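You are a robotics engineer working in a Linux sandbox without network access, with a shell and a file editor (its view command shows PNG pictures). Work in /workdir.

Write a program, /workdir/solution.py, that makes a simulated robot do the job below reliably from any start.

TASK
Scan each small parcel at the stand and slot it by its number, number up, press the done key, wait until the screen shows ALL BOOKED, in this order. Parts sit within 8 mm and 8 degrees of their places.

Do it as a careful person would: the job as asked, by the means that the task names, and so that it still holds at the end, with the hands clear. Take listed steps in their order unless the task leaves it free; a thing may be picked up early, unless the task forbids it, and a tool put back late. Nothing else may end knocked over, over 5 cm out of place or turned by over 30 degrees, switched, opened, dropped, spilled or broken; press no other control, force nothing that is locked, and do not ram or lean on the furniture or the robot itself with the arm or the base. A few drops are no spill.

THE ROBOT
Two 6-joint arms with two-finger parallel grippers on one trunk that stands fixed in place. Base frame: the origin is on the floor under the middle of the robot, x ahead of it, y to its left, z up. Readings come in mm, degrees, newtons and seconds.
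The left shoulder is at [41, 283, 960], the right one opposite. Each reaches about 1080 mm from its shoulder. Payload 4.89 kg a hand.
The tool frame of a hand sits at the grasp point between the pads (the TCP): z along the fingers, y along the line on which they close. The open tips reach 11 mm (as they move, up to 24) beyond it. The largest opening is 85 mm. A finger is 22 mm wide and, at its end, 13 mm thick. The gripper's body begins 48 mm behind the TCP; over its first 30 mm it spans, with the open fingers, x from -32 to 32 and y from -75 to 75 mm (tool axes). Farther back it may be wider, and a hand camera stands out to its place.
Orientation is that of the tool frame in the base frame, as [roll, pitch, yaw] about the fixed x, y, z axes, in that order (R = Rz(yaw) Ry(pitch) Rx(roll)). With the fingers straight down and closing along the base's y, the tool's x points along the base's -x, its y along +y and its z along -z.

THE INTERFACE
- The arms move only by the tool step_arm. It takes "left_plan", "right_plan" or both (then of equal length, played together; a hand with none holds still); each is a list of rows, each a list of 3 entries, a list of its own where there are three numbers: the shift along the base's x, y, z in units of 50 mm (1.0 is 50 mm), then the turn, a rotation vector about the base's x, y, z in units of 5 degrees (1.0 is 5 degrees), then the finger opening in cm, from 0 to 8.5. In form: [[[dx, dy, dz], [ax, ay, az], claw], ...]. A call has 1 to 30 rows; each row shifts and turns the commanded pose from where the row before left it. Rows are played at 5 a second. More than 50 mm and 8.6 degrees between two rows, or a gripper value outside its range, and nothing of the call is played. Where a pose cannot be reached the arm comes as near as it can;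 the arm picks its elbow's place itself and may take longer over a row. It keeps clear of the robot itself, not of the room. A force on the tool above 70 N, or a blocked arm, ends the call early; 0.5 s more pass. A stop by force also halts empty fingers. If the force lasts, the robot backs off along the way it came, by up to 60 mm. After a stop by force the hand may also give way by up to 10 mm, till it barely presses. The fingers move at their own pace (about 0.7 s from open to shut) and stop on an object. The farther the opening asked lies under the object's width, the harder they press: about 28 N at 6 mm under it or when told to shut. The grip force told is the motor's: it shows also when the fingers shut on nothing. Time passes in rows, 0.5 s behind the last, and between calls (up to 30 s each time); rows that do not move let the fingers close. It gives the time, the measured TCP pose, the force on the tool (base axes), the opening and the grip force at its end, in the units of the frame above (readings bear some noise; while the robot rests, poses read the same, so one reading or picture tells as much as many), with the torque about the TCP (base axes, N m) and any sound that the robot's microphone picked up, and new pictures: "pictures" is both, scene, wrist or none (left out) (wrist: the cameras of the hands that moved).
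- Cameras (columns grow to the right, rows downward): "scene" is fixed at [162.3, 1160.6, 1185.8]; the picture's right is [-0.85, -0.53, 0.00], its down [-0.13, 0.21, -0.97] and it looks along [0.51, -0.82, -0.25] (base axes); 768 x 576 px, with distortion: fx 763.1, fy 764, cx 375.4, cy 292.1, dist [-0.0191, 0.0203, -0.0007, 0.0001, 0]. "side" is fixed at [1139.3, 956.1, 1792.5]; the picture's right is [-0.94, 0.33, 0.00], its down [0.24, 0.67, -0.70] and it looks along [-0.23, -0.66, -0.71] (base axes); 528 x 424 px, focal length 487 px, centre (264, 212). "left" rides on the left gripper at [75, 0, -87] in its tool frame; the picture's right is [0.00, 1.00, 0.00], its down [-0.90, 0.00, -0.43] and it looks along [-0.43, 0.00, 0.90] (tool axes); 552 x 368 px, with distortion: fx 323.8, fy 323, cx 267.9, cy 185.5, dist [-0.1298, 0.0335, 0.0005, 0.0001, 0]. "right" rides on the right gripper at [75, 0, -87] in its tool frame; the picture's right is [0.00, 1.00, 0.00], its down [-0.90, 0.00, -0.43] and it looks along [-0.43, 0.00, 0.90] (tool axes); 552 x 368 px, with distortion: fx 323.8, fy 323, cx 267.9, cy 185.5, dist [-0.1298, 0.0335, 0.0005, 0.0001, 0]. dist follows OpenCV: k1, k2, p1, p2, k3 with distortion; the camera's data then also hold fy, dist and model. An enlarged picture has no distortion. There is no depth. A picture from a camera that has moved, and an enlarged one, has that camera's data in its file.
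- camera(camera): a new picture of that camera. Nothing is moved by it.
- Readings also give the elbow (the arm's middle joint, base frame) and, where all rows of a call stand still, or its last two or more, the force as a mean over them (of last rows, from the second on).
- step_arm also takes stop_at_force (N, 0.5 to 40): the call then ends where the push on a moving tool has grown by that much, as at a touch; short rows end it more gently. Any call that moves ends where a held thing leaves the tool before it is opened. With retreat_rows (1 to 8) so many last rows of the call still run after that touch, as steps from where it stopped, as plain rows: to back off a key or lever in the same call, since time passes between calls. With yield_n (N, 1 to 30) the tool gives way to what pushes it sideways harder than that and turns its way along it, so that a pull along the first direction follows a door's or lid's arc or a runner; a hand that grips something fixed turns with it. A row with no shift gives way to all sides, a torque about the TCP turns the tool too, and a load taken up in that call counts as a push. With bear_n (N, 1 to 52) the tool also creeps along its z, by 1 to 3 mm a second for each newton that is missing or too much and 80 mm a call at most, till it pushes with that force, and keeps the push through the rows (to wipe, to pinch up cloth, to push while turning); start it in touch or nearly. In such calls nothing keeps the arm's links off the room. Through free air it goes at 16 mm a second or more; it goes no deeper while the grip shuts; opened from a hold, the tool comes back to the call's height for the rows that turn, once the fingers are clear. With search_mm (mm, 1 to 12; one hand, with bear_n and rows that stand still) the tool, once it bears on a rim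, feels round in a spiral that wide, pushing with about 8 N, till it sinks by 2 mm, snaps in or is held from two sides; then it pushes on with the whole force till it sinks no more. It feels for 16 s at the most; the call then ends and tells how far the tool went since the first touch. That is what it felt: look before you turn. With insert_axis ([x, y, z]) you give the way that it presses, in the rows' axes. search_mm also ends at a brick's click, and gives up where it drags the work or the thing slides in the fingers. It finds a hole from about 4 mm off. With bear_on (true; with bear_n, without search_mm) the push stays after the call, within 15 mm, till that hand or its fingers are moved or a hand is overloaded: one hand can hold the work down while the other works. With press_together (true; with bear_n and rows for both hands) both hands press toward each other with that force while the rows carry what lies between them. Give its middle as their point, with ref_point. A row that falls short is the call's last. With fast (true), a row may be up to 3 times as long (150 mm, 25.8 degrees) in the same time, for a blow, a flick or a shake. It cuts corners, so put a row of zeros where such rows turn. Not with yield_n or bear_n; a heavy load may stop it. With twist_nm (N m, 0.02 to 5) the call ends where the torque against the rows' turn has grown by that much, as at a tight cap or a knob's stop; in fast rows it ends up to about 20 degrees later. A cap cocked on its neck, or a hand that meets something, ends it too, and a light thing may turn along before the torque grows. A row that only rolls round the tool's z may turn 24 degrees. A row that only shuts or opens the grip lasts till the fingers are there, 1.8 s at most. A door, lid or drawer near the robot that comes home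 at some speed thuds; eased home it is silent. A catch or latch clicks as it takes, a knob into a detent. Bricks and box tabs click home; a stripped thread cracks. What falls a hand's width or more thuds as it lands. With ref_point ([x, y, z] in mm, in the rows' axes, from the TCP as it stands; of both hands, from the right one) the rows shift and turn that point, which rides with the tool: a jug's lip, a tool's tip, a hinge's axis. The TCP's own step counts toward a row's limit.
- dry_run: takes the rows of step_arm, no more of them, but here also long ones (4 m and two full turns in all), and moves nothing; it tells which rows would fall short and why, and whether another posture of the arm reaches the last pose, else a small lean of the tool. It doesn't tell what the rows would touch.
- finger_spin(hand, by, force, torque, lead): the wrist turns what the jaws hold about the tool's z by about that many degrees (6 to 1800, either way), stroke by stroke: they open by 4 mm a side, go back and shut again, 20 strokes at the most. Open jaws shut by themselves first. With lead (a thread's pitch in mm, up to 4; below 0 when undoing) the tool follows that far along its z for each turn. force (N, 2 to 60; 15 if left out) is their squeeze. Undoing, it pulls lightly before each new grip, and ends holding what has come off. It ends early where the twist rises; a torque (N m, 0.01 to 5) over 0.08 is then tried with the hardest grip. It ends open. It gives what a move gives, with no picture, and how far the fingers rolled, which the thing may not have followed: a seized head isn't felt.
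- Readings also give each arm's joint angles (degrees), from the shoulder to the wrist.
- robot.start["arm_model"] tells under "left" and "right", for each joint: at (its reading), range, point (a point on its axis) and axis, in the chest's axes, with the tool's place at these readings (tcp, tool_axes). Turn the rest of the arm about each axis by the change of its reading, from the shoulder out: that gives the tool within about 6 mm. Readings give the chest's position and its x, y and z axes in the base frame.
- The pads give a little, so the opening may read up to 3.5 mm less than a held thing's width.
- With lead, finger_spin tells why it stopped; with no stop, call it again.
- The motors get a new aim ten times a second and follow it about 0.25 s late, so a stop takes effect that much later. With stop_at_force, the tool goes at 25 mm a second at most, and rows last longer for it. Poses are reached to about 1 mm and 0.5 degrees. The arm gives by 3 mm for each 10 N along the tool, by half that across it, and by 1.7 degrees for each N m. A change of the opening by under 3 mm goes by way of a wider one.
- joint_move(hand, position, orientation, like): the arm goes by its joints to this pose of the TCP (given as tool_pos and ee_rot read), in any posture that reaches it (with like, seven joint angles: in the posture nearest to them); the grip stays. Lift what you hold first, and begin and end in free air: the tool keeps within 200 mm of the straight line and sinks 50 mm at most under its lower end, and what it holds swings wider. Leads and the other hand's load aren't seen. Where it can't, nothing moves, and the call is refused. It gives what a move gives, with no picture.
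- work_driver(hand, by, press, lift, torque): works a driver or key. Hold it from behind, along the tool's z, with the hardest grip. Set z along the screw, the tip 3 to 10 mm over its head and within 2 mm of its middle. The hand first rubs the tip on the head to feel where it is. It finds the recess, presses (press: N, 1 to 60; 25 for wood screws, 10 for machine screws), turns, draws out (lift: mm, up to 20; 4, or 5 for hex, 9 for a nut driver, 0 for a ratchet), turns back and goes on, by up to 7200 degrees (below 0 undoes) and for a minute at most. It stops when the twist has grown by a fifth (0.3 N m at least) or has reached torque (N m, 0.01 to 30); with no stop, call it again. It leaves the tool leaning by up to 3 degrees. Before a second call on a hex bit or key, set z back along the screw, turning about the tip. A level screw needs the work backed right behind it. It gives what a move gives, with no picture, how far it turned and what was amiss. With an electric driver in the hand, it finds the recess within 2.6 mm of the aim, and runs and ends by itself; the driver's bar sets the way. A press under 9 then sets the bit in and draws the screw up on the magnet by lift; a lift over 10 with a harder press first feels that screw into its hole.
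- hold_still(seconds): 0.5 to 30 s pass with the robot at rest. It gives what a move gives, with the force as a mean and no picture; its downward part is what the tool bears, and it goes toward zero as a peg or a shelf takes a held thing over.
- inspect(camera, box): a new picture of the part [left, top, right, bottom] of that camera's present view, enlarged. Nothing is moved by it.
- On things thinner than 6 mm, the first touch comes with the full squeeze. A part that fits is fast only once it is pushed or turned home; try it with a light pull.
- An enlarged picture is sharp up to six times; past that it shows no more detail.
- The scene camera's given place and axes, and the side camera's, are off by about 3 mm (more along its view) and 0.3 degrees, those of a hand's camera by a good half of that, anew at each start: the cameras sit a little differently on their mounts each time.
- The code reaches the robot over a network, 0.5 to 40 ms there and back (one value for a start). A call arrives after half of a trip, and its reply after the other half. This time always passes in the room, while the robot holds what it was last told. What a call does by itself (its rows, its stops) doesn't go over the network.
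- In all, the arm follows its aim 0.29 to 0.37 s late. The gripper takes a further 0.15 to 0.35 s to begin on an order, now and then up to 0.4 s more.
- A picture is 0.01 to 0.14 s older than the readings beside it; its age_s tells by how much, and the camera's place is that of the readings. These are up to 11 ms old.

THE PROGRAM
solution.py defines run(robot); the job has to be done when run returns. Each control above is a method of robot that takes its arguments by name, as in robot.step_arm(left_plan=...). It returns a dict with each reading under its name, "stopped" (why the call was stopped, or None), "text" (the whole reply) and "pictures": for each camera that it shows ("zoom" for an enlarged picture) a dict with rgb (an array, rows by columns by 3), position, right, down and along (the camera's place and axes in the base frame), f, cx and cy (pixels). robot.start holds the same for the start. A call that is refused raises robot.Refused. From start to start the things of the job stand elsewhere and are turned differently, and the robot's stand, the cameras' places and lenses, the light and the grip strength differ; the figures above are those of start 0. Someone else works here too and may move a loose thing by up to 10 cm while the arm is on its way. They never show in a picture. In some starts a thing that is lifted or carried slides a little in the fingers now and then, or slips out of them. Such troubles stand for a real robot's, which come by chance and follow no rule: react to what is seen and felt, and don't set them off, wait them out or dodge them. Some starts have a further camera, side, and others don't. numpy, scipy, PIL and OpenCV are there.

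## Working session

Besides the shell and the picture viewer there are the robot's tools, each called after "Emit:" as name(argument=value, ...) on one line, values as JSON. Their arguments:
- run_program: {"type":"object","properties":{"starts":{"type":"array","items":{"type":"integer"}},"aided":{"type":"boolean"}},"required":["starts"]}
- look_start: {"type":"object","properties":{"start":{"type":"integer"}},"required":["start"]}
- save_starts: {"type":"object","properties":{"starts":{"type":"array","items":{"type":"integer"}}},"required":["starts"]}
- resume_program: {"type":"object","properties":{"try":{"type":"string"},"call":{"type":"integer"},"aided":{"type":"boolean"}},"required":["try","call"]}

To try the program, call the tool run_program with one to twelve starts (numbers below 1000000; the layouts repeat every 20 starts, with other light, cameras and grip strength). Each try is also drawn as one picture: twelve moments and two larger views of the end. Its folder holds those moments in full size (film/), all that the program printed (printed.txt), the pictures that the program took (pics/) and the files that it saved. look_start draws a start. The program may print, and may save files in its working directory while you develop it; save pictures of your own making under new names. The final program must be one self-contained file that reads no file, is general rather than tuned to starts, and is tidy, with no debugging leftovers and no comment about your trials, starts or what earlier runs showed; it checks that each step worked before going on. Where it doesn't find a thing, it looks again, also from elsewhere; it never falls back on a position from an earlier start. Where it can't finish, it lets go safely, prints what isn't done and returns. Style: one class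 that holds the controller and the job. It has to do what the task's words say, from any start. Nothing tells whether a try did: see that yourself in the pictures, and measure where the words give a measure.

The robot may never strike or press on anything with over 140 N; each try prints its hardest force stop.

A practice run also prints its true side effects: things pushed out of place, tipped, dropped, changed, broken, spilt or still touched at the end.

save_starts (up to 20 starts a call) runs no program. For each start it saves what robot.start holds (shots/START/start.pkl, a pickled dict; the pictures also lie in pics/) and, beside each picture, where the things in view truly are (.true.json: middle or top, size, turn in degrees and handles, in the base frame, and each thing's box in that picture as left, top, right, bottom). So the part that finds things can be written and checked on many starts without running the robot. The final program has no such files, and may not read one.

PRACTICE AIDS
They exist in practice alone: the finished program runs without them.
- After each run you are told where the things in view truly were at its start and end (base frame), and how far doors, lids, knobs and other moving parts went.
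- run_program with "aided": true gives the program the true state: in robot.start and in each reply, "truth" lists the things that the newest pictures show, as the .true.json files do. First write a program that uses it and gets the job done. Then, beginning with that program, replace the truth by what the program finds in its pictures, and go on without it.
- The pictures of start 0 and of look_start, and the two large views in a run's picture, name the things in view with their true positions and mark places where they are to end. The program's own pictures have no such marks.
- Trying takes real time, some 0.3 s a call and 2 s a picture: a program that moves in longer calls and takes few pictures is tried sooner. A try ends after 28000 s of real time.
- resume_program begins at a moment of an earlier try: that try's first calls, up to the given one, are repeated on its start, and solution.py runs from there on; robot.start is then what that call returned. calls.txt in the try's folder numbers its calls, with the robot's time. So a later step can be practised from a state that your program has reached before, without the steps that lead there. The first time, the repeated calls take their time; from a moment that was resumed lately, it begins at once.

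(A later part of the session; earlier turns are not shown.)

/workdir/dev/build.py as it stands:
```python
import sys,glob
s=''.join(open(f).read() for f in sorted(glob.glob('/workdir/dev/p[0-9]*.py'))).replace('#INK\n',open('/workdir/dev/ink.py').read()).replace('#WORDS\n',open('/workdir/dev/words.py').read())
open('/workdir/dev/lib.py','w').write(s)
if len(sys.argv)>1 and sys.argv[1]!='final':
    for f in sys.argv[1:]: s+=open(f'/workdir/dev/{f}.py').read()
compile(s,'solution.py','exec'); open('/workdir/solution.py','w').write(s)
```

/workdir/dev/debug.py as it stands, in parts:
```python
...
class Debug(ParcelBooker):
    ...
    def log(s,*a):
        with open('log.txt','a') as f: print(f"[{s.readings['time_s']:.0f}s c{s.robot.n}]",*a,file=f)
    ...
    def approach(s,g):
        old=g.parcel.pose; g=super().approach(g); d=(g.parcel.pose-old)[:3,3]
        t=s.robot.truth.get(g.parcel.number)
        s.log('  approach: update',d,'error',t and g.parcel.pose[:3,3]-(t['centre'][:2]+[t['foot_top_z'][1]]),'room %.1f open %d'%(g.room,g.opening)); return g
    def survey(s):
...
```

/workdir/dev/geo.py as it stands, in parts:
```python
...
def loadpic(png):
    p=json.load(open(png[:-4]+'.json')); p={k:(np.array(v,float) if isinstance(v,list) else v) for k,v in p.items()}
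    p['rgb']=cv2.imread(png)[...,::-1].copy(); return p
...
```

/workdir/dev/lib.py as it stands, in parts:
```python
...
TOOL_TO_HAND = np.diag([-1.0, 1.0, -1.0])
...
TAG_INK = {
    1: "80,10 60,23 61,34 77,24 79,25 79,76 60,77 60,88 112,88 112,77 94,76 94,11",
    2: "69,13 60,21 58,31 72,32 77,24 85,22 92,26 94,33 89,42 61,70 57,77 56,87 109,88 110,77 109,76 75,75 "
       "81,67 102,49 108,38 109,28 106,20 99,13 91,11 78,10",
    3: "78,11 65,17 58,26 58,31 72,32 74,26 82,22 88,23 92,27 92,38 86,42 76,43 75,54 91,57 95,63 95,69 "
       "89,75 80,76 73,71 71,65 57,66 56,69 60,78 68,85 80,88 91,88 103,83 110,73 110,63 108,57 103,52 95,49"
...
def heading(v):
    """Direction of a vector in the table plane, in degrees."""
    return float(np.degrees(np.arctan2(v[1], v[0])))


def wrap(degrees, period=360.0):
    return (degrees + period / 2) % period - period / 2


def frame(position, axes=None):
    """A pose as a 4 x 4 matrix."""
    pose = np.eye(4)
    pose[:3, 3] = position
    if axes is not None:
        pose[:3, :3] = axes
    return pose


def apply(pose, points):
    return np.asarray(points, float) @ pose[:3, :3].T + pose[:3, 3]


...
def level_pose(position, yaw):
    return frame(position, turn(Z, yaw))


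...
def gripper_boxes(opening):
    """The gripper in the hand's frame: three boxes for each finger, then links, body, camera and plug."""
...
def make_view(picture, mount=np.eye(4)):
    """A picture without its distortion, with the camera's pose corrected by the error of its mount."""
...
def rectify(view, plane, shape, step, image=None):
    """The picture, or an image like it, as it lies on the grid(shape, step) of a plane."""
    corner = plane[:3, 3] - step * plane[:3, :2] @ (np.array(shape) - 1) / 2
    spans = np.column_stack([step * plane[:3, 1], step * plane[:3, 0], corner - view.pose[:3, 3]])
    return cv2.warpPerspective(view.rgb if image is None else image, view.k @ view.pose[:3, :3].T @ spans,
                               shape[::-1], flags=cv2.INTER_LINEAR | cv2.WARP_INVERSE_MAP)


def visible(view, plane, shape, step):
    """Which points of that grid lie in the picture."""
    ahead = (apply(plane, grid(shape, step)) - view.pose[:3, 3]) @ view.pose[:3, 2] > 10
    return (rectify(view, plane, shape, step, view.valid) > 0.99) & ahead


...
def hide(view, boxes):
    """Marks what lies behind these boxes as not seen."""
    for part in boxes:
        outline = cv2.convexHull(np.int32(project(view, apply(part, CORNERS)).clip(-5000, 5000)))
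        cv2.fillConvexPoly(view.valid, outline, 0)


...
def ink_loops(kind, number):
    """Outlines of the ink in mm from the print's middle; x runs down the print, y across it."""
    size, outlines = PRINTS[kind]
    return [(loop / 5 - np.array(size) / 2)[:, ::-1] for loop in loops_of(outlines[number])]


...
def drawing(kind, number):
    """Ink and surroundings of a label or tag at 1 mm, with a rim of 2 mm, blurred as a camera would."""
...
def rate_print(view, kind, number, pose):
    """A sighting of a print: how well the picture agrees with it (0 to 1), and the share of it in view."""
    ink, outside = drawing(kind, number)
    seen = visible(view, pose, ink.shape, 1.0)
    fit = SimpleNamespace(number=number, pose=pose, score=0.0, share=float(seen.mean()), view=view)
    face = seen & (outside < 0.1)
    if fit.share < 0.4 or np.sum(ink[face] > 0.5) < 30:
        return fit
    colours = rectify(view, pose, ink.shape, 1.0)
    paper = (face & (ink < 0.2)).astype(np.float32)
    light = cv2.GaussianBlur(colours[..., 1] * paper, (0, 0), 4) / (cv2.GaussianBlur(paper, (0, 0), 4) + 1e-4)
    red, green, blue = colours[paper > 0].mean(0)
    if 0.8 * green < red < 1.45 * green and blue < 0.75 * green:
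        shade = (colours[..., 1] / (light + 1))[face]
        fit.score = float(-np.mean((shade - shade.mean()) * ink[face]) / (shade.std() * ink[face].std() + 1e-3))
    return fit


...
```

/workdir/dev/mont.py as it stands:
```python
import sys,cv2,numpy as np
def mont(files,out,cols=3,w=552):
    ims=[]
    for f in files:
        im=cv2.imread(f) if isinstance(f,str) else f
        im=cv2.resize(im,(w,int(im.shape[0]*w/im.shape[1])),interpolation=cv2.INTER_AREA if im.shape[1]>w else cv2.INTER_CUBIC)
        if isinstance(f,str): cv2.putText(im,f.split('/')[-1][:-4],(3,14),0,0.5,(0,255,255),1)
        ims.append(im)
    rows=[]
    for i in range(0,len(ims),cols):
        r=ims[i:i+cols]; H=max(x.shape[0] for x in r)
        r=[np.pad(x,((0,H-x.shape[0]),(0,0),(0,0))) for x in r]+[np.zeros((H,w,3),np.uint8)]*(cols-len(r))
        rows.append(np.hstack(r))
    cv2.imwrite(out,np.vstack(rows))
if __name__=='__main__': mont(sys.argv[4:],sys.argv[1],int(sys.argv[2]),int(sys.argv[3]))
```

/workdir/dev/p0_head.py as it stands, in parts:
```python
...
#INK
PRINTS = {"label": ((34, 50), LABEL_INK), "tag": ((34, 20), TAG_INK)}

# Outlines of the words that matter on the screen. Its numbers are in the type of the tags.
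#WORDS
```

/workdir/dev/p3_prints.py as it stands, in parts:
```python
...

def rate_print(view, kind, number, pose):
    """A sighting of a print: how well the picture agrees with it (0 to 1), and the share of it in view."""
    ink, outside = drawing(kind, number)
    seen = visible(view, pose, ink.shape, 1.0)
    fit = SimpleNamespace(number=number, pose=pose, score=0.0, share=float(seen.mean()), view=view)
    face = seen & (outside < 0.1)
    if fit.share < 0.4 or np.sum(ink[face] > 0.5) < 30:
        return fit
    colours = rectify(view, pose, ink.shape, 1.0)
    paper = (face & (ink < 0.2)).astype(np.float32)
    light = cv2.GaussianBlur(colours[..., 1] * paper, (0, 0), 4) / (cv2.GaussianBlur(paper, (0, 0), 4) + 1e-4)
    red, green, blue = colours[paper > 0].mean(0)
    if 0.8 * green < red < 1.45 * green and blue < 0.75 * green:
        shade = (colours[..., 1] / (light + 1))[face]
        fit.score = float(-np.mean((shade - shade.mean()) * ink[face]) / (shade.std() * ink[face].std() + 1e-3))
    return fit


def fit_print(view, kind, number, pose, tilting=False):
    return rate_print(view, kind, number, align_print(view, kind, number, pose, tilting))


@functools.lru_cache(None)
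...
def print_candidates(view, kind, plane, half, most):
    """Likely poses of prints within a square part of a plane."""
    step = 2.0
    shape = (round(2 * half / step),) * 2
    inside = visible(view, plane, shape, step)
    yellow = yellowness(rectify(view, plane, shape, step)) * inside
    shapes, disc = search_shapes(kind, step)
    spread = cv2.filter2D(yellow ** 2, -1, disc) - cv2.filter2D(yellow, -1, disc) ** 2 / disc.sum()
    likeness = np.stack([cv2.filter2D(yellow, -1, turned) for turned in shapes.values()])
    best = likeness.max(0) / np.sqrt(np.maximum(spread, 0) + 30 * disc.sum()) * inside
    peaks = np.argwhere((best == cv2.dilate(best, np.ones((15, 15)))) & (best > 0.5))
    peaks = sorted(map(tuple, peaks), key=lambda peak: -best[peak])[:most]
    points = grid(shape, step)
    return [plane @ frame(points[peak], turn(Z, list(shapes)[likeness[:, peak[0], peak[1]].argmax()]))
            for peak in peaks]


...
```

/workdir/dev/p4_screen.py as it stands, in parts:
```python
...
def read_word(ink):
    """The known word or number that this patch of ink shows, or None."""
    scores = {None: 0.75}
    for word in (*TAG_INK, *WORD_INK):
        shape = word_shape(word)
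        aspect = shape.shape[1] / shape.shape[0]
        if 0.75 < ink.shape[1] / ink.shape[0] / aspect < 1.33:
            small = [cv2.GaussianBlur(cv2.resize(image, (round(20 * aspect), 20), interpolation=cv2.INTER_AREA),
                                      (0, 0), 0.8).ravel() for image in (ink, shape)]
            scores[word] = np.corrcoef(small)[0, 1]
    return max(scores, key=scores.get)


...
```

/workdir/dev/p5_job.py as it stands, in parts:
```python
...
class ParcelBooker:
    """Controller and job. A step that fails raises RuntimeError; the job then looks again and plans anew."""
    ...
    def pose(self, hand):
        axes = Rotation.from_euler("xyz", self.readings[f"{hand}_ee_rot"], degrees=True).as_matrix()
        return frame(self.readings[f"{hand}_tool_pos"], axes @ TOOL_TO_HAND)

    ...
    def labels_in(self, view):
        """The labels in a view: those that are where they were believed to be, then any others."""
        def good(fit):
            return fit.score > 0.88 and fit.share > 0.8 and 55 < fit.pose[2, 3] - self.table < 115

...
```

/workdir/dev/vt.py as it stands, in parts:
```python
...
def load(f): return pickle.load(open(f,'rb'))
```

```bash
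cd /workdir; for s in 1 9; do echo == $s; cut -c1-250 runs/009_start$s/log.txt; done
```

```text
== 1
[68s c44] tray [637.6 466.9 773.5] -0.00 scanner [926.3  59.1 928.7] 1 screen [1094.2 -172.   899.1] -0 key [721.2  59.  766.5] mounts [ 2.1 -2.   3. ] [-0.2 -0.8 -2.4]
[68s c44] missing [] [(1, array([-0.6, -0.8,  2.2])), (2, array([-0.7,  0.5,  1. ])), (3, array([-1.4,  0.2,  3.1])), (4, array([-0.9, -0.2,  1.4])), (5, array([-0.2,  0.5,  0.8])), (6, array([-1.2, -1. ,  2.5])), (7, array([-1.1,  0. ,  1.2])), (8, 
[68s c44] HANDLE 2 left slot cost 0.0 room 6.1 open 60 tilt 0 [  0.   0. -14.] [ 677.3 -130.5  813. ]
[77s c47]   approach: update [ 0.4 -1.1 -2.3] error [-0.3 -0.6 -1.3] room 5.5 open 60
[89s c56]   hold True [-0.7 -0.5 14. ] change [-0.4 -2.2  0.1] [-0.1  0.1  0.2]
[94s c59]   screen ['SLOT', 2] 1
[106s c69]   slotted [ 1.6 -0.3 85.3] -0.2 ([717.0, 397.0, 789.0], 180.0, 0)
[106s c69] HANDLE 10 left slot cost 0.0 room 5.5 open 56 tilt 0 [  0.   0. -14.] [ 667.2 -207.4  805.2]
[111s c71]   approach: update [ 0.  -0.5 -0.5] error [ 0.3 -0.9 -1.2] room 5.5 open 56
[122s c78]   hold True [ 0.6 -0.6 14.4] change [ 0.  -1.6 -0. ] [ 0.2  0.1 -0.1]
[127s c81]   screen ['SLOT', 2] 1
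[129s c83]   screen ['SLOT', 2] 1
[130s c85]   screen ['SLOT', 2] 1
[132s c87]   screen ['SLOT', 2] 1
[135s c90]   screen ['SLOT', 10] 2
[150s c103]   slotted [ 0.  -0.2 79.4] -0.0 ([872.0, 188.0, 786.0], 180.0, 0)
[150s c103] HANDLE 7 left slot cost 0.0 room 10.5 open 66 tilt 0 [  0.   0. -14.] [709.5 -38.7 796.7]
[153s c105]   approach: update [ 0.2  0.2 -0.1] error [-0.3 -0.5 -1.4] room 10.5 open 66
[163s c112]   hold True [-1.  -1.  14.1] change [-1.3 -1.4 -0.2] [0.  0.1 0. ]
[168s c115]   screen ['SLOT', 10] 2
[170s c117]   screen ['SLOT', 10] 2
[171s c119]   screen ['SLOT', 10] 2
[173s c121]   screen ['SLOT', 10] 2
[175s c124]   screen ['SLOT', 7] 3
[188s c134]   slotted [ 0.6 -0.5 70.8] -0.1 ([872.0, 397.0, 782.0], 0.0, 0)
[188s c134] HANDLE 3 right relay cost 0.0 room 10.5 open 66 tilt 0 [  0.   0. -14.] [ 680.6 -382.8  817.1]
[199s c137]   approach: update [ 0.3 -0.2 -1.7] error [-1.2  0.   1.4] room 10.5 open 66
[220s c154] HANDLE 3 left slot cost 0.0 room 5.7 open 66 tilt 0 [ -0.   0. -14.] [ 691.8 -125.8  815.8]
[228s c157]   approach: update [ 0.4 -1.6 -2.7] error [ 0.1 -1.4 -0.9] room 5.7 open 66
[241s c166]   screen ['SLOT', 7] 3
[242s c168]   screen ['SLOT', 7] 3
[244s c170]   screen ['SLOT', 7] 3
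[246s c172]   screen ['SLOT', 7] 3
[248s c175]   screen ['SLOT', 3] 4
[263s c187]   slotted [-0.9 -0.6 87.9] 0.0 ([715.0, 327.0, 790.0], 0.0, 0)
[263s c187] HANDLE 5 right relay cost 0.0 room 10.5 open 66 tilt 0 [  0.  -0. -14.] [ 730.7 -280.5  801. ]
[271s c190]   approach: update [-0.1  0.1 -0.2] error [-0.4  0.6  0.8] room 10.5 open 66
[290s c205] HANDLE 5 left slot cost 0.0 room 10.5 open 66 tilt 0 [  0.   0. -14.] [ 691.8 -175.2  801. ]
[298s c208]   approach: update [ 0.6 -1.2 -2.7] error [ 0.3 -0.4 -1.7] room 10.5 open 66
[315s c220]   screen ['SLOT', 5] 5
[331s c233]   slotted [ 0.6 -0.2 72.6] 0.1 ([716.0, 187.0, 783.0], -180.0, 0)
[331s c233] HANDLE 8 right relay cost 0.6 room 10.5 open 66 tilt 0 [-12.   0. -14.] [ 944.7 -402.4  806.3]
[340s c236]   approach: update [ 0.5  0.5 -0.6] error [-1.   0.3  1.7] room 10.5 open 66
[363s c254] HANDLE 8 left slot cost 0.0 room 7.0 open 66 tilt 0 [ -0.   0. -14.] [ 691.9 -176.5  806. ]
[371s c257]   approach: update [ 0.1 -1.6 -3. ] error [-1.  -1.1 -1. ] room 5.5 open 66
[380s c263]   hold True [ 1.1 -0.9 13.1] change [ 0.3 -1.3 -0.4] [ 0.  -0.1 -0.2]
[385s c266]   screen ['SLOT', 8] 6
[399s c277]   slotted [-0.1 -0.1 78. ] -0.3 ([872.0, 328.0, 785.0], 0.0, 0)
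[399s c277] HANDLE 4 right relay cost 2.0 room 7.2 open 66 tilt 0 [ 0. -0. -2.] [ 877.1 -285.2  823.4]
[408s c280]   approach: update [ 0.6  0.7 -0.7] error [-0.3  0.5  0.7] room 6.5 open 66
[417s c286]   hold True [-0.8  0.5  2.8] change [-0.   1.8  0.6] [0.7 0.1 0.3]
[428s c296] HANDLE 4 left slot cost 0.7 room 5.2 open 66 tilt 0 [  0.   0. -10.] [ 692.1 -175.8  814.7]
[436s c299]   approach: update [ 1.  -1.2 -2.8] error [ 1.1 -1.  -2.1] room 4.2 open 66
[453s c311]   screen ['SLOT', 8] 6
[454s c313]   screen ['SLOT', 8] 6
[456s c315]   screen ['SLOT', 8] 6
[457s c317]   screen ['SLOT', 8] 6
[460s c320]   screen ['SLOT', 4] 7
[470s c328]   touch [ 0.1 -0.9  9.5]
[473s c331]   slotted [ 0.  -0.7 82.6] -0.1 ([715.0, 257.0, 788.0], 180.0, 0)
[473s c331] HANDLE 6 right relay cost 1.9 room 5.7 open 66 tilt 10 [ 12.   0. -14.] [ 957.7 -203.6  818.5]
[482s c334]   approach: update [ 0.9  1.2 -1.1] error [-0.3  0.2  1.4] room 6.3 open 66
[493s c343]   hold True [-9.1  0.7 16.2] change [ 0.2  1.6 -0. ] [ 0. -0. -0.]
[507s c355] HANDLE 6 left slot cost 0.0 room 10.5 open 66 tilt 0 [ -0.   0. -14.] [ 692.8 -175.6  817.9]
[515s c358]   approach: update [ 0.6 -1.3 -3.1] error [ 0.4 -0.9 -1.2] room 10.5 open 66
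[527s c367]   hold True [ 0.5 -1.1 13.8] change [ 0.  -1.7 -0.1] [ 0.2 -0.1  0.2]
[532s c370]   screen ['SLOT', 6] 8
[545s c380]   slotted [ 1.6  0.2 89.4] 0.0 ([873.0, 468.0, 791.0], 0.0, 0)
[545s c380] HANDLE 1 right relay cost 3.2 room 5.1 open 56 tilt 0 [ 24.   0. -10.] [ 858.2 -136.2  806.8]
[552s c383]   approach: update [-0.7  0.2  1. ] error [-0.4  0.4  1.9] room 5.7 open 60
[562s c389]   hold True [24.4  0.8  7.7] change [ 0.5  1.4 -1.1] [ 0.  -0.1 -0.5]
[572s c398] HANDLE 1 left slot cost 1.3 room 6.5 open 66 tilt 0 [ 0.  0. -6.] [768.3 -75.6 811.6]
[580s c401]   approach: update [ 0.7 -1.3 -3. ] error [ 0.  -0.9 -1.4] room 6.5 open 66
[593s c410]   screen ['SLOT', 6] 8
[595s c412]   screen ['SLOT', 6] 8
[596s c414]   screen ['SLOT', 6] 8
[598s c416]   screen ['SLOT', 6] 8
[601s c419]   screen ['SLOT', 1] 9
[616s c431]   slotted [ 1.7 -0.4 75.7] -0.3 ([718.0, 468.0, 784.0], 180.0, 0)
[616s c431] HANDLE 9 left slot cost 0.0 room 5.6 open 60 tilt 0 [  0.   0. -14.] [863.9 467.  820.5]
[618s c433]   approach: update [0.  0.3 0.1] error [  5.9 475.3  12.6] room 5.8 open 60
[626s c439]   hold True [-0.2 -0.9 14.2] change [-0.2 -1.4 -0.1] [-0.2 -0.1  0.1]
[631s c442]   screen ['SLOT', 1] 9
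[633s c444]   screen ['SLOT', 1] 9
[634s c446]   screen ['SLOT', 1] 9
[636s c448]   screen ['SLOT', 1] 9
[639s c451]   screen ['SLOT', 1] 9
[640s c453]   screen ['SLOT', 1] 9
[642s c455]   screen ['SLOT', 1] 9
[643s c457]   screen ['SLOT', 1] 9
[646s c460]   screen ['SLOT', 1] 9
[648s c462]   screen ['SLOT', 1] 9
[649s c464]   screen ['SLOT', 1] 9
[651s c466]   screen ['SLOT', 1] 9
[658s c469]   screen ['SLOT', 1] 9
[660s c471]   screen ['SLOT', 1] 9
[661s c473]   screen ['SLOT', 1] 9
[663s c475]   screen ['SLOT', 1] 9
[665s c478]   screen ['SLOT', 1] 9
[667s c480]   screen ['SLOT', 1] 9
[668s c482]   screen ['SLOT', 1] 9
[670s c484]   screen ['SLOT', 1] 9
[673s c487]   screen ['SLOT', 1] 9
[674s c489]   screen ['SLOT', 1] 9
[676s c491]   screen ['SLOT', 1] 9
[678s c493]   screen ['SLOT', 1] 9
[678s c493] TROUBLE the scanner does not read parcel 9 ([858.0, -8.0, 781.0], 104.0, 0) [806.6  42.  953.1]
[692s c505] CRASH e "solution.py", line 1156, in handle
    self.scan()
    ~~~~~~~~~^^
  File "solution.py", line 1149, in scan
    raise RuntimeError(f"the scanner does not read parcel {parcel.number}")
RuntimeError: the scanner does not read parcel 9

During handling of the above exception, another exception occurred:

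Traceback (most recent call last):
  File "solution.py", line 1281, in run
    try: job.run()
         ~~~~~~~^^
  File "solution.py", line 1211, in run
    self.slot_all()
    ~~~~~~~~~~~~~^^
  File "solution.py", line 1196, in slot_all
    self.recover()
    ~~~~~~~~~~~~^^
  File "solution.py", line 1168, in recover
    self.set_down(hand, self.free_spot(hand), 0)
    ~~~~~~~~~~~~~^^^^^^^^^^^^^^^^^^^^^^^^^^^^^^^
  File "solution.py", line 1135, in set_down
    raise RuntimeError(f"parcel {parcel.number} is not seen where it was put")
RuntimeError: parcel 9 is not seen where it was put

[692s c505] END real 1027 s unfinished [6, 9]
== 9
[76s c48] tray [638.  568.  773.4] 0.13 scanner [925.6 160.7 929.1] 1 screen [1095.7  -70.1  899.6] 0 key [721.3 159.1 766.4] mounts [-1.1 -0.4  1.3] [-1.5 -1.   7.5]
[76s c48] missing [] [(1, array([ 0.1, -1.1,  1.4])), (2, array([ 0.7, -0.8, -0.1])), (3, array([ 0.8, -0.3,  1.2])), (4, array([0.1, 0.7, 2.4])), (5, array([ 1.5,  0. , -0.9])), (6, array([ 0.6, -0.6,  1.6])), (7, array([ 0.1, -0.4,  0.2])), (8, arr
[76s c48] HANDLE 2 left slot cost 0.0 room 10.5 open 66 tilt 0 [ -0.   0. -14.] [686.7  49.2 811.9]
[84s c51]   approach: update [-0.2  0.8 -0.5] error [ 0.5 -0.  -0.6] room 10.5 open 66
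[99s c61]   screen ['SLOT', 2] 1
[115s c74]   slotted [ 0.3 -0.4 85.9] -0.2 ([717.0, 497.0, 789.0], 180.0, 0)
[115s c74] HANDLE 10 left slot cost 0.0 room 10.5 open 66 tilt 0 [  0.   0. -14.] [ 709.1 -115.9  807.4]
[120s c76]   approach: update [ 0.1  0.8 -1.7] error [ 0.2 -0.1 -0.3] room 10.5 open 66
c81 step_arm ['stopped in row 6 (left hand): the held thing left the tool; the commanded pose is now the measured one']
[130s c81] TROUBLE parcel 10 slipped out of the left hand ([708.0, -115.0, 780.0], -171.0, 0) [ 709.2 -115.2  919.7]
[130s c82] STOP ([708.0, -115.0, 780.0], -171.0, 0)
[130s c82] CRASH py", line 697, in play
    self.check_load(hand)
    ~~~~~~~~~~~~~~~^^^^^^
  File "solution.py", line 1037, in check_load
    raise RuntimeError(f"parcel {load.parcel.number} slipped out of the {hand} hand")
RuntimeError: parcel 10 slipped out of the left hand

During handling of the above exception, another exception occurred:

Traceback (most recent call last):
  File "solution.py", line 1281, in run
    try: job.run()
         ~~~~~~~^^
  File "solution.py", line 1211, in run
    self.slot_all()
    ~~~~~~~~~~~~~^^
  File "solution.py", line 1193, in slot_all
    self.handle(grasp)
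    ~~~~~~~~~~~^^^^^^^
  File "solution.py", line 1239, in handle
    if 'slipped' in str(e): s.robot.camera(camera='scene'); s.log('STOP',s.tr(g.parcel.number)); raise SystemError
                                                                                                 ^^^^^^^^^^^^^^^^^
SystemError

[130s c82] END real 157 s unfinished [1, 3, 4, 5, 6, 7, 8, 9, 10]
```

```bash
cd /workdir; for s in 2 3 14 18; do echo == $s; grep -v -e approach -e HANDLE -e slotted -e 'screen \[' runs/009_start$s/log.txt | cut -c1-200 ; done; python3 - <<'E'
import re
for s in (1,2,3,9,14,18):
    out=[];n=0
    for l in open(f'/workdir/runs/009_start{s}/log.txt'):
        m=re.search(r'HANDLE (\d+) left slot',l)
        if m: cur=int(m[1]); n=0
        if 'screen [' in l and 'tray' not in l:
            n+=1
            if f"'SLOT', {cur}]" in l: out.append((cur,n))
    print(s,sorted(out))
E
grep -h approach runs/009_start{2,3,14,18}/log.txt | awk '{print}' | grep -E 'update \[[^]]*[0-9]{2}\.' 
```

```text
== 2
[67s c42] missing [] [(1, array([-10.2,   3. ,   8. ])), (2, array([-1.3,  1.3,  2.3])), (3, array([-0.6,  0.7,  3. ])), (4, array([1.3, 1. , 0.4])), (5, array([0.6, 0.9, 0.5])), (6, array([-1.6,  0.4
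[125s c84]   hold True [-0.6 -1.5 13.9] change [-0.2 -2.  -0. ] [-0.6 -0.1  0.4]
[158s c108]   hold True [15.  -0.8 11.7] change [ 0.2 -1.3  0.1] [-0.1 -0.   0. ]
[213s c141]   hold True [-0.3  0.7 14.1] change [ 0.2  1.2 -0.9] [ 0.1  0.  -0.2]
[243s c162]   hold True [ 0.1 -0.7 13.4] change [ 0.4 -2.  -0. ] [-0.1  0.   0.7]
[330s c218]   hold True [ 0.2 -1.4 13.6] change [ 0.6 -2.3 -0.6] [0.  0.1 0.5]
[374s c240]   hold True [ 1.6 -1.3  8. ] change [ 0.1 -1.4 -0.6] [-0.  -0.  -0.3]
[445s c290]   hold True [-0.3 -1.2 14.3] change [-0.1 -1.6 -0.1] [-0.2 -0.1 -0.1]
[482s c312]   hold True [11.8  0.8  1. ] change [-0.   1.7 -0.2] [-0.2  0.1 -0. ]
[577s c375]   hold True [ 0.6 -1.1  9.5] change [-0.1 -1.3  0.2] [-0.3 -0.1  0.3]
[624s c411]   hold True [-7.   1.4 19.1] change [ 0.3 -1.1  2.5] [-8.5 -0.2  3.6]
c464 step_arm ['heard: click']
[691s c464]   touch [ 0.5 -0.5 11. ]
[694s c467] END real 987 s unfinished []
== 3
[80s c48] missing [] [(1, array([-0.5,  1. ,  3. ])), (2, array([0.8, 0.6, 1.2])), (3, array([1.1, 0.6, 1.2])), (4, array([1.6, 0.5, 0.6])), (5, array([1.2, 0.1, 0.2])), (6, array([0.5, 0.3, 1.5])), (
[110s c64]   hold True [-0.4  0.5  6.9] change [-0.2  1.4 -6.6] [-0.3  0.  -0.1]
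[150s c95]   hold True [-0.6  0.2  6.7] change [-0.7  0.8 -6.6] [-0.1 -0.4 -0.1]
[340s c234]   hold True [0.5 0.3 5.2] change [ 0.8  0.1 -5.3] [ 0.  -0.2  0.1]
[370s c255]   hold True [ 0.3  0.1 13.7] change [ 0.4 -1.5  0.4] [-0.1  0.1  0.3]
[411s c281]   hold True [-1.3  0.2  7.6] change [-0.  -0.2 -6.2] [ 0.2  0.1 -0.3]
[500s c345]   touch [-0.4  0.4  8.1]
[556s c381]   hold True [ 1.2  0.4 10.4] change [ 0.1  0.  -3.4] [0.1 0.6 0.2]
[660s c451]   hold True [ 6.  -1.7 12.5] change [0.9 1.1 1.4] [-8.1  0.1 -2.5]
[665s c453]   hold True [ 6.2 -0.3 12.6] change [0.2 1.4 0.1] [ 0.   0.1 -0. ]
c503 step_arm ['stopped in row 6 (left hand): the held thing left the tool; the commanded pose is now the measured one']
[734s c503] TROUBLE parcel 9 slipped out of the left hand ([872.0, 209.0, 787.0], 0.0, 0) [862.3 419.7 928.4]
[734s c504] STOP ([872.0, 209.0, 787.0], 0.0, 0)
[734s c504] CRASH .py", line 697, in play
    self.check_load(hand)
    ~~~~~~~~~~~~~~~^^^^^^
  File "solution.py", line 1037, in check_load
    raise RuntimeError(f"parcel {load.parcel.number} slipped out of the {hand} hand")
RuntimeError: parcel 9 slipped out of the left hand

During handling of the above exception, another exception occurred:

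Traceback (most recent call last):
  File "solution.py", line 1281, in run
    try: job.run()
         ~~~~~~~^^
  File "solution.py", line 1211, in run
    self.slot_all()
    ~~~~~~~~~~~~~^^
  File "solution.py", line 1193, in slot_all
    self.handle(grasp)
    ~~~~~~~~~~~^^^^^^^
  File "solution.py", line 1239, in handle
    if 'slipped' in str(e): s.robot.camera(camera='scene'); s.log('STOP',s.tr(g.parcel.number)); raise SystemError
                                                                                                 ^^^^^^^^^^^^^^^^^
SystemError

[734s c504] END real 1034 s unfinished [9]
== 14
[70s c44] missing [] [(1, array([-0.3, -0.6,  4.1])), (2, array([-0.4,  0.5,  2.2])), (3, array([-0. ,  1.8,  3.8])), (4, array([0.8, 0.8, 1.3])), (5, array([1.5, 0.8, 0.3])), (6, array([ 0.3, -0.3,  
[337s c228]   hold True [ 0.5 -0.3 10.6] change [-0.1  0.1 -2.5] [ 0.  -0.2 -0.1]
[487s c329]   hold True [-1.  -0.4  8.4] change [-0.3  0.2 -4.7] [ 0.2 -0.1 -0.2]
[546s c370]   hold True [ 0.7 -0.5  2.1] change [-0.1 -2.3 -0.6] [-0.2  0.1 -0.1]
[587s c402]   hold True [14.7 -0.2 13.2] change [ 3.4 -0.1 -1.6] [0.  5.8 0.3]
[624s c426]   hold True [-0.9 -0.2 11.1] change [-0.4 -0.1 -2.4] [0.1 0.1 0.1]
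c490 step_arm ['heard: click']
[714s c490]   touch [-0.7 -0.8 10.2]
[717s c493] END real 1044 s unfinished []
== 18
[64s c42] missing [] [(1, array([-9.4,  6.5,  6.9])), (2, array([0.1, 4.1, 1.9])), (3, array([ 0.1, -0.8,  1.3])), (4, array([-0.4, -0.5,  0.5])), (5, array([ 0.1, -1.4, -0.5])), (6, array([-2.6, -1.3
[174s c126]   hold True [ 0.2 -1.  13. ] change [ 0.  -1.2 -0.8] [ 0.  -0.  -0.2]
[497s c362]   hold True [-0.9  1.2 10.6] change [-0.4  2.3 -0.2] [ 0.2 -0.2  0.3]
[535s c389]   hold True [-0.6 -0.8 10.2] change [ 0.5 -1.6 -0.2] [ 0.  -0.1  0.1]
[564s c410]   hold True [0.  0.9 8.7] change [-0.4  1.6 -0.5] [ 0.1 -0.2  0.4]
[636s c463]   hold True [0.1 1.  1.6] change [ 0.3  1.7 -0.2] [-0.1 -0.   0.1]
[673s c491]   hold True [ 4.8 -0.5 13.5] change [ 0.5 -1.2 -0. ] [-0.  -0.  -0.4]
[702s c511]   hold True [0.6 0.9 1. ] change [ 1.3  1.3 -0.1] [0.1 0.1 0.2]
c541 step_arm ['heard: click']
[738s c541]   touch [ 0.6 -0.7 10.9]
[741s c544] END real 1098 s unfinished []
1 [(1, 5), (2, 1), (3, 5), (4, 5), (5, 1), (6, 1), (7, 5), (8, 1), (10, 5)]
2 [(1, 5), (1, 6), (2, 1), (3, 5), (4, 5), (5, 1), (6, 1), (7, 5), (8, 1), (9, 5), (10, 5)]
3 [(1, 5), (2, 1), (3, 5), (4, 5), (5, 1), (6, 1), (7, 5), (8, 1), (9, 5), (10, 5)]
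9 [(2, 1)]
14 [(1, 5), (2, 1), (3, 5), (4, 5), (5, 1), (6, 1), (7, 5), (8, 1), (8, 2), (9, 1), (10, 5)]
18 [(1, 5), (1, 6), (2, 1), (3, 5), (4, 5), (5, 1), (6, 1), (7, 5), (8, 1), (9, 9), (10, 5)]
[611s c402]   approach: update [10.3 -2.5 -6.7] error [0.1 0.5 1.3] room 3.5 open 66
[275s c202]   approach: update [  5.3 -75.9  -2. ] error [ 2.2  0.9 -1.4] room 4.4 open 66
```

```bash
cd /workdir; cat > dev/rp.py <<'E'
import sys,glob,pickle; sys.path.insert(0,'/workdir/dev')
import numpy as np,cv2,geo
from lib import *
from mont import mont
np.set_printoptions(precision=1,suppress=True,linewidth=200)
NUM={114:7,118:2,121:10,125:5,116:3,120:9,124:1,115:6,119:4,122:8}
def shots(run):
    "yields call number, png, dict"
    calls=[l.split() for l in open(run+'/calls.txt').read().split('\n') if 'inspect' in l or 'camera' in l]
    fs=sorted([f for f in glob.glob(run+'/pics/*.png') if not f.split('/')[-1].startswith('000')],key=lambda f:int(f.split('/')[-1].split('_')[0]))
    for c,f in zip(calls,fs):
        try: yield int(c[0]),f,pickle.load(open(f'{run}/c{int(c[0]):03d}.pkl','rb'))
        except FileNotFoundError: pass
def view_of(f,d):
    h='left' if 'left' in f else 'right'
    v=make_view(geo.loadpic(f),d['mounts'][h])
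    if 'zoom' not in f:
        st=d['st']; P=frame(st[h+'_tool_pos'],Rotation.from_euler('xyz',st[h+'_ee_rot'],degrees=True).as_matrix()@TOOL_TO_HAND)
        hide(v,P@gripper_boxes(round(st[h+'_gripper_width']))[:6]); v.hand=P
    return v
def truths(d):
    return {NUM[max(t['size'])]:t for t in d['truth'] or [] if t['name']=='small parcel'}
def img(a): return a[...,::-1].clip(0,255).astype(np.uint8)
E
python3 - <<'E'
import sys; sys.path.insert(0,'/workdir/dev')
from rp import *
best={}
for run in ('runs/009_start1','runs/009_start2','runs/009_start3','runs/009_start14','runs/009_start18'):
  for c,f,d in shots(run):
    if 'zoom' in f or 'scene' in f: continue
    p=geo.loadpic(f); T=truths(d)
    for n,t in T.items():
        P=level_pose(t['centre'],t['yaw']); L,W,H=t['size']
        face=P@frame((0,-W/2,0),np.array([[0,0,-1],[1,0,0],[0,-1,0.]]).T)
        e=apply(np.linalg.inv(face),p['position']); sc=e[2]/np.linalg.norm(e)**2
        if t['foot_top_z'][0]>741 or sc<best.get(n,(0,))[0]: continue
        others=[level_pose(u['centre'],u['yaw']) for m,u in T.items() if m!=n]
        q=apply(face,(0,0,55))
        if any(np.linalg.norm(o[:3,3]-q)<85 for o in others): continue
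        v=view_of(f,d)
        if visible(v,face,(8,12),10).mean()>.97: best[n]=(sc,img(rectify(v,face,(200,280),0.5)*1.5))
ims=[]
for n in sorted(best):
    im=best[n][1].copy(); cv2.putText(im,str(n),(3,20),0,0.7,(0,0,255),2); cv2.drawMarker(im,(140,100),(0,0,255)); ims.append(im)
mont(ims,'pics/z1.png',5,280)
for run,cs in (('runs/009_start1',(431,433)),):
    mont([f for c,f,d in shots(run) if c in cs],'pics/z2.png',2,552)
E
```

```text
(no output)
```

View /workdir/pics/z1.png

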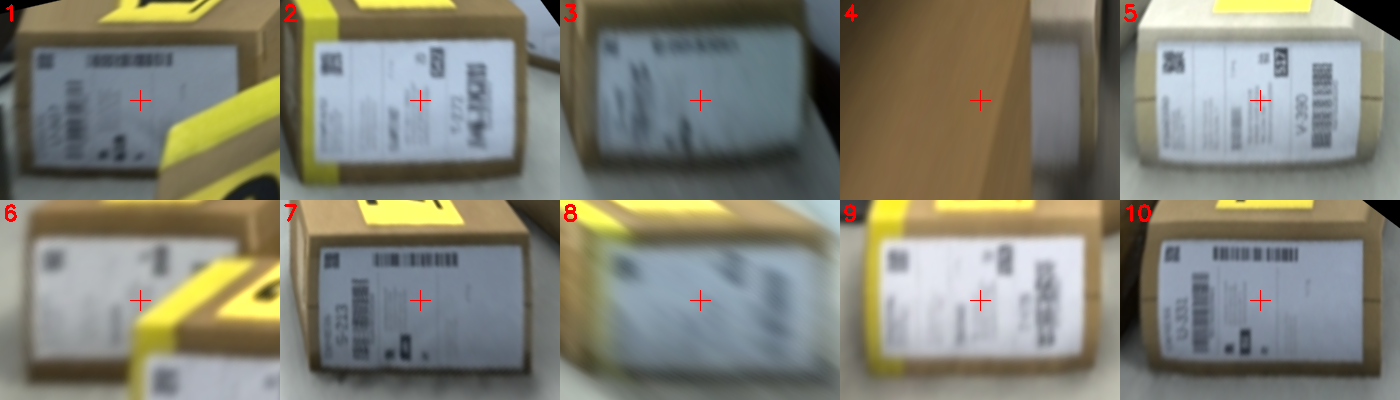

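View /workdir/pics/z2.png

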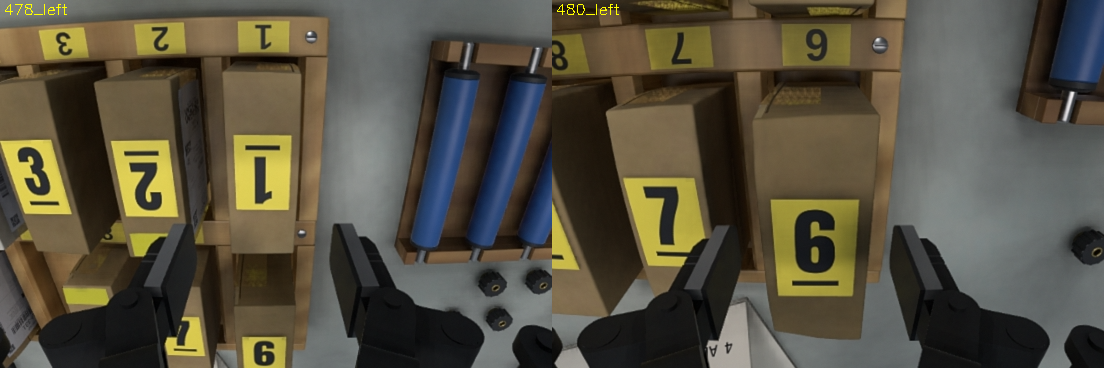

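```bash
cd /workdir; python3 - <<'E'
p=open('dev/p3_prints.py').read()
old=p[p.index("    if 0.8 * green < red"):p.index("def fit_print")]
new='''    if 0.8 * green < red < 1.45 * green and blue < 0.75 * green:
        dark = -colours[..., 1] / (light + 1)
        fit.score = likeness(dark[face], ink[face])
        if kind == "label" and number in (6, 9):  # only the line under the number tells these two apart
            foot = face & (np.arange(len(ink)) > UNDERLINE)[:, None]
            fit.score *= np.sum(ink[foot] > 0.5) > 20 and likeness(dark[foot], ink[foot]) > 0.5
    return fit


'''
p=p.replace(old,new).replace('''def rate_print(''','''def likeness(values, others):
    """The correlation of two sets of values."""
    return float(np.mean((values - values.mean()) * others) / (values.std() * others.std() + 1e-3))


def rate_print(''').replace("likeness = np.stack","matches = np.stack").replace("best = likeness.max(0)","best = matches.max(0)").replace("[likeness[:, peak","[matches[:, peak")
open('dev/p3_prints.py','w').write(p)
h=open('dev/p0_head.py').read().replace('''"tag": ((34, 20), TAG_INK)}
''','''"tag": ((34, 20), TAG_INK)}
UNDERLINE = 40  # mm down a label, past its number
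''')
open('dev/p0_head.py','w').write(h)
s=open('dev/p4_screen.py').read().replace("np.corrcoef(small)[0, 1]","likeness(*small)").replace("(0, 0), 0.8).ravel()","(0, 0), 0.8)")
open('dev/p4_screen.py','w').write(s)
E
python3 dev/build.py debug; cat > dev/evlab.py <<'E'
import sys,time; sys.path.insert(0,'/workdir/dev')
from rp import *
cv2.setNumThreads(1)
def job(table):
    j=ParcelBooker.__new__(ParcelBooker); j.table=table; j.parcels={}; return j
def ev(run,step=1):
    n=0;t0=time.process_time(); good=0
    for c,f,d in list(shots(run))[::step]:
        if 'zoom' in f or 'scene' in f or d['table'] is None or c<34: continue
        v=view_of(f,d); T=truths(d); n+=1
        for fit in job(d['table']).labels_in(v):
            t=T.get(fit.number)
            e=t and fit.pose[:3,3]-(t['centre'][:2]+[t['foot_top_z'][1]])
            if t is None or np.abs(e).max()>12 or abs(wrap(heading(fit.pose[:3,0])-t['yaw']))>5: print(run,c,f[-13:],fit.number,'%.2f %.2f'%(fit.score,fit.share),e,'far %.0f'%np.linalg.norm(fit.pose[:3,3]-v.pose[:3,3]))
            else: good+=1
    print(run,n,'pics',good,'good','%.2f s each'%((time.process_time()-t0)/n))
if __name__=='__main__':
    for r in sys.argv[1:]: ev(r)
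E
python3 -c "
import sys; sys.path.insert(0,'dev')
import cProfile,evlab
cProfile.run('evlab.ev(\"runs/009_start1\",4)',sort='tottime')" | head -30
```

```text
runs/009_start1 431 /478_left.png 9 0.95 0.93 [  5.9 475.   12.5] far 282
runs/009_start1 23 pics 30 good 0.89 s each
         1754518 function calls (1754497 primitive calls) in 20.765 seconds

   Ordered by: internal time

   ncalls  tottime  percall  cumtime  percall filename:lineno(function)
      384    2.567    0.007    8.598    0.022 lib.py:423(align_print)
      506    1.878    0.004    1.878    0.004 {filter2D}
    10121    1.474    0.000    1.486    0.000 lib.py:147(apply)
     2826    1.410    0.000    1.414    0.001 lib.py:262(project)
     5422    1.177    0.000    1.177    0.000 {remap}
     4584    1.175    0.000    8.391    0.002 lib.py:462(rate_print)
     9214    1.118    0.000    1.118    0.000 {warpPerspective}
    66473    1.023    0.000    1.023    0.000 {method 'reduce' of 'numpy.ufunc' objects}
     9211    0.978    0.000    0.978    0.000 {GaussianBlur}
     9214    0.600    0.000    2.009    0.000 lib.py:287(rectify)
     4607    0.447    0.000    3.362    0.001 lib.py:295(visible)
    10910    0.421    0.000    0.627    0.000 _methods.py:150(_var)
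    20079    0.390    0.000    0.979    0.000 _methods.py:117(_mean)
     9280    0.298    0.000    0.366    0.000 _stride_tricks_impl.py:340(_broadcast_to)
     6970    0.277    0.000    0.277    0.000 {Rodrigues}
     8064    0.263    0.000    0.563    0.000 _linalg.py:382(solve)
       23    0.254    0.011    0.254    0.011 {imread}
    12013    0.252    0.000    0.327    0.000 _shape_base_impl.py:628(column_stack)
     4653    0.227    0.000    0.239    0.000 shape_base.py:380(stack)
    30989    0.224    0.000    0.251    0.000 _methods.py:75(_count_reduce_items)
     2688    0.181    0.000    0.565    0.000 numeric.py:1556(cross)
     4630    0.167    0.000    1.347    0.000 lib.py:281(grid)
     2725    0.152    0.000    0.165    0.000 _function_base_impl.py:1391(diff)Traceback (most recent call last):
  File "<string>", line 4, in <module>
    cProfile.run('evlab.ev("runs/009_start1",4)',sort='tottime')
    ~~~~~~~~~~~~^^^^^^^^^^^^^^^^^^^^^^^^^^^^^^^^^^^^^^^^^^^^^^^^
    return _pyprofile._Utils(Profile).run(statement, filename, sort)
           ~~~~~~~~~~~~~~~~~~~~~~~~~~~~~~^^^^^^^^^^^^^^^^^^^^^^^^^^^
    self._show(prof, filename, sort)
    ~~~~~~~~~~^^^^^^^^^^^^^^^^^^^^^^
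    prof.print_stats(sort)
    ~~~~~~~~~~~~~~~~^^^^^^
    pstats.Stats(self).strip_dirs().sort_stats(*sort).print_stats()
    ~~~~~~~~~~~~~~~~~~~~~~~~~~~~~~~~~~~~~~~~~~~~~~~~~~~~~~~~~~~~~^^
    self.print_line(func)
    ~~~~~~~~~~~~~~~^^^^^^
    print(func_std_string(func), file=self.stream)
    ~~~~~^^^^^^^^^^^^^^^^^^^^^^^^^^^^^^^^^^^^^^^^^
BrokenPipeError: [Errno 32] Broken pipe
```

```bash
cd /workdir; python3 - <<'E'
p=open('dev/p3_prints.py').read()
old=p[p.index("        dark = -colours"):p.index("def fit_print")]
new='''        fit.score = -likeness((colours[..., 1] / (light + 1))[face], ink[face])
    if kind == "label" and number in (6, 9):  # only the line under the number tells these two apart
        above, line, below = (colours * seen[..., None])[[UNDERLINE - 3, UNDERLINE, UNDERLINE + 3], 12:-12, 1].mean(1)
        fit.underlined = min(above, below) > 1.15 * line
    return fit


'''
p=p.replace(old,new).replace("share=float(seen.mean()), view=view)","share=float(seen.mean()), view=view, underlined=True)")
open('dev/p3_prints.py','w').write(p)
h=open('dev/p0_head.py').read().replace('UNDERLINE = 40  # mm down a label, past its number','UNDERLINE = 44  # its row in the drawing of a label')
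open('dev/p0_head.py','w').write(h)
s=open('dev/p5_job.py').read().replace("return fit.score > 0.88 and fit.share > 0.8 and 55","return fit.score > 0.88 and fit.share > 0.8 and fit.underlined and 55")
open('dev/p5_job.py','w').write(s)
E
python3 dev/build.py debug; python3 -c "
import sys; sys.path.insert(0,'dev')
from lib import *
print(drawing('label',6)[0][36:,12:-12].mean(1).round(2),drawing('label',9)[0][36:,12:-12].mean(1).round(2))"
(python3 dev/evlab.py runs/009_start1 runs/009_start2 runs/009_start9 > /tmp/a.txt &  python3 dev/evlab.py runs/009_start3 runs/009_start14 runs/009_start18 >/tmp/b.txt; wait); cat /tmp/a.txt /tmp/b.txt
```

```text
[0.77 0.51 0.19 0.03 0.   0.05 0.32 0.75 0.85 0.5  0.12 0.01 0.   0.
 0.   0.   0.   0.  ] [0.8  0.56 0.23 0.04 0.   0.05 0.32 0.75 0.89 0.59 0.17 0.02 0.   0.
 0.   0.   0.   0.  ]
runs/009_start1 42 051_right.png 8 0.90 0.88 [-11.5  -3.9   3.8] far 519
runs/009_start1 431 /478_left.png 9 0.95 0.93 [  5.9 475.   12.5] far 282
runs/009_start1 86 pics 108 good 0.68 s each
runs/009_start2 36 044_right.png 1 0.93 1.00 [-12.6  -6.3  14.8] far 559
runs/009_start2 87 pics 117 good 0.53 s each
runs/009_start9 14 pics 37 good 0.95 s each
runs/009_start3 94 pics 123 good 0.69 s each
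runs/009_start14 451 498_right.png 9 0.91 0.89 [-157.5 -351.1    5.3] far 100
runs/009_start14 92 pics 114 good 0.55 s each
runs/009_start18 98 pics 124 good 0.54 s each
```

```bash
cd /workdir; python3 - <<'E'
import sys; sys.path.insert(0,'/workdir/dev')
from evlab import *
ims=[]
for run,cc in (('runs/009_start1',431),('runs/009_start14',451),('runs/009_start1',433)):
  for c,f,d in shots(run):
    if c==cc:
        v=view_of(f,d)
        for fit in job(d['table']).labels_in(v):
            print(fit.number,fit.score,fit.share,fit.underlined)
            if fit.number in(6,9):
                im=img(rectify(v,fit.pose,(350,250),0.2))
                for l in ink_loops('label',fit.number): cv2.polylines(im,[np.int32(l[:,::-1]*5+(125,175))],True,(0,0,255))
                cv2.rectangle(im,(40,50),(210,300),(255,0,0)); ims.append(im)
                print(rectify(v,fit.pose,(54,38),1.)[38:,12:-12,1].mean(1))
mont(ims,'pics/z1.png',3,250)
E
```

```text
9 0.9498094916343689 0.9259259259259259 True
[150.1 176.4 185.3 177.5 141.9  92.6  66.9  66.2  72.3  77.1  80.7  82.3  82.5  82.3  82.   81.9]
1 0.9803279042243958 1.0 True
2 0.9831221699714661 1.0 True
3 0.9843008518218994 0.9936647173489279 True
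9 0.9092282056808472 0.8898635477582846 True
[62.3 73.6 77.2 77.7 65.9 35.4 34.6 41.7 46.6 51.2 54.2 56.5 58.1 59.6 60.7 61.6]
6 0.9763869643211365 1.0 True
[144.1 158.3 158.2 158.2 121.4  43.3  30.5  86.1 159.5 158.6 157.3 156.1 155.2 133.4  78.9  65.8]
7 0.9799833297729492 0.8167641325536062 True
```

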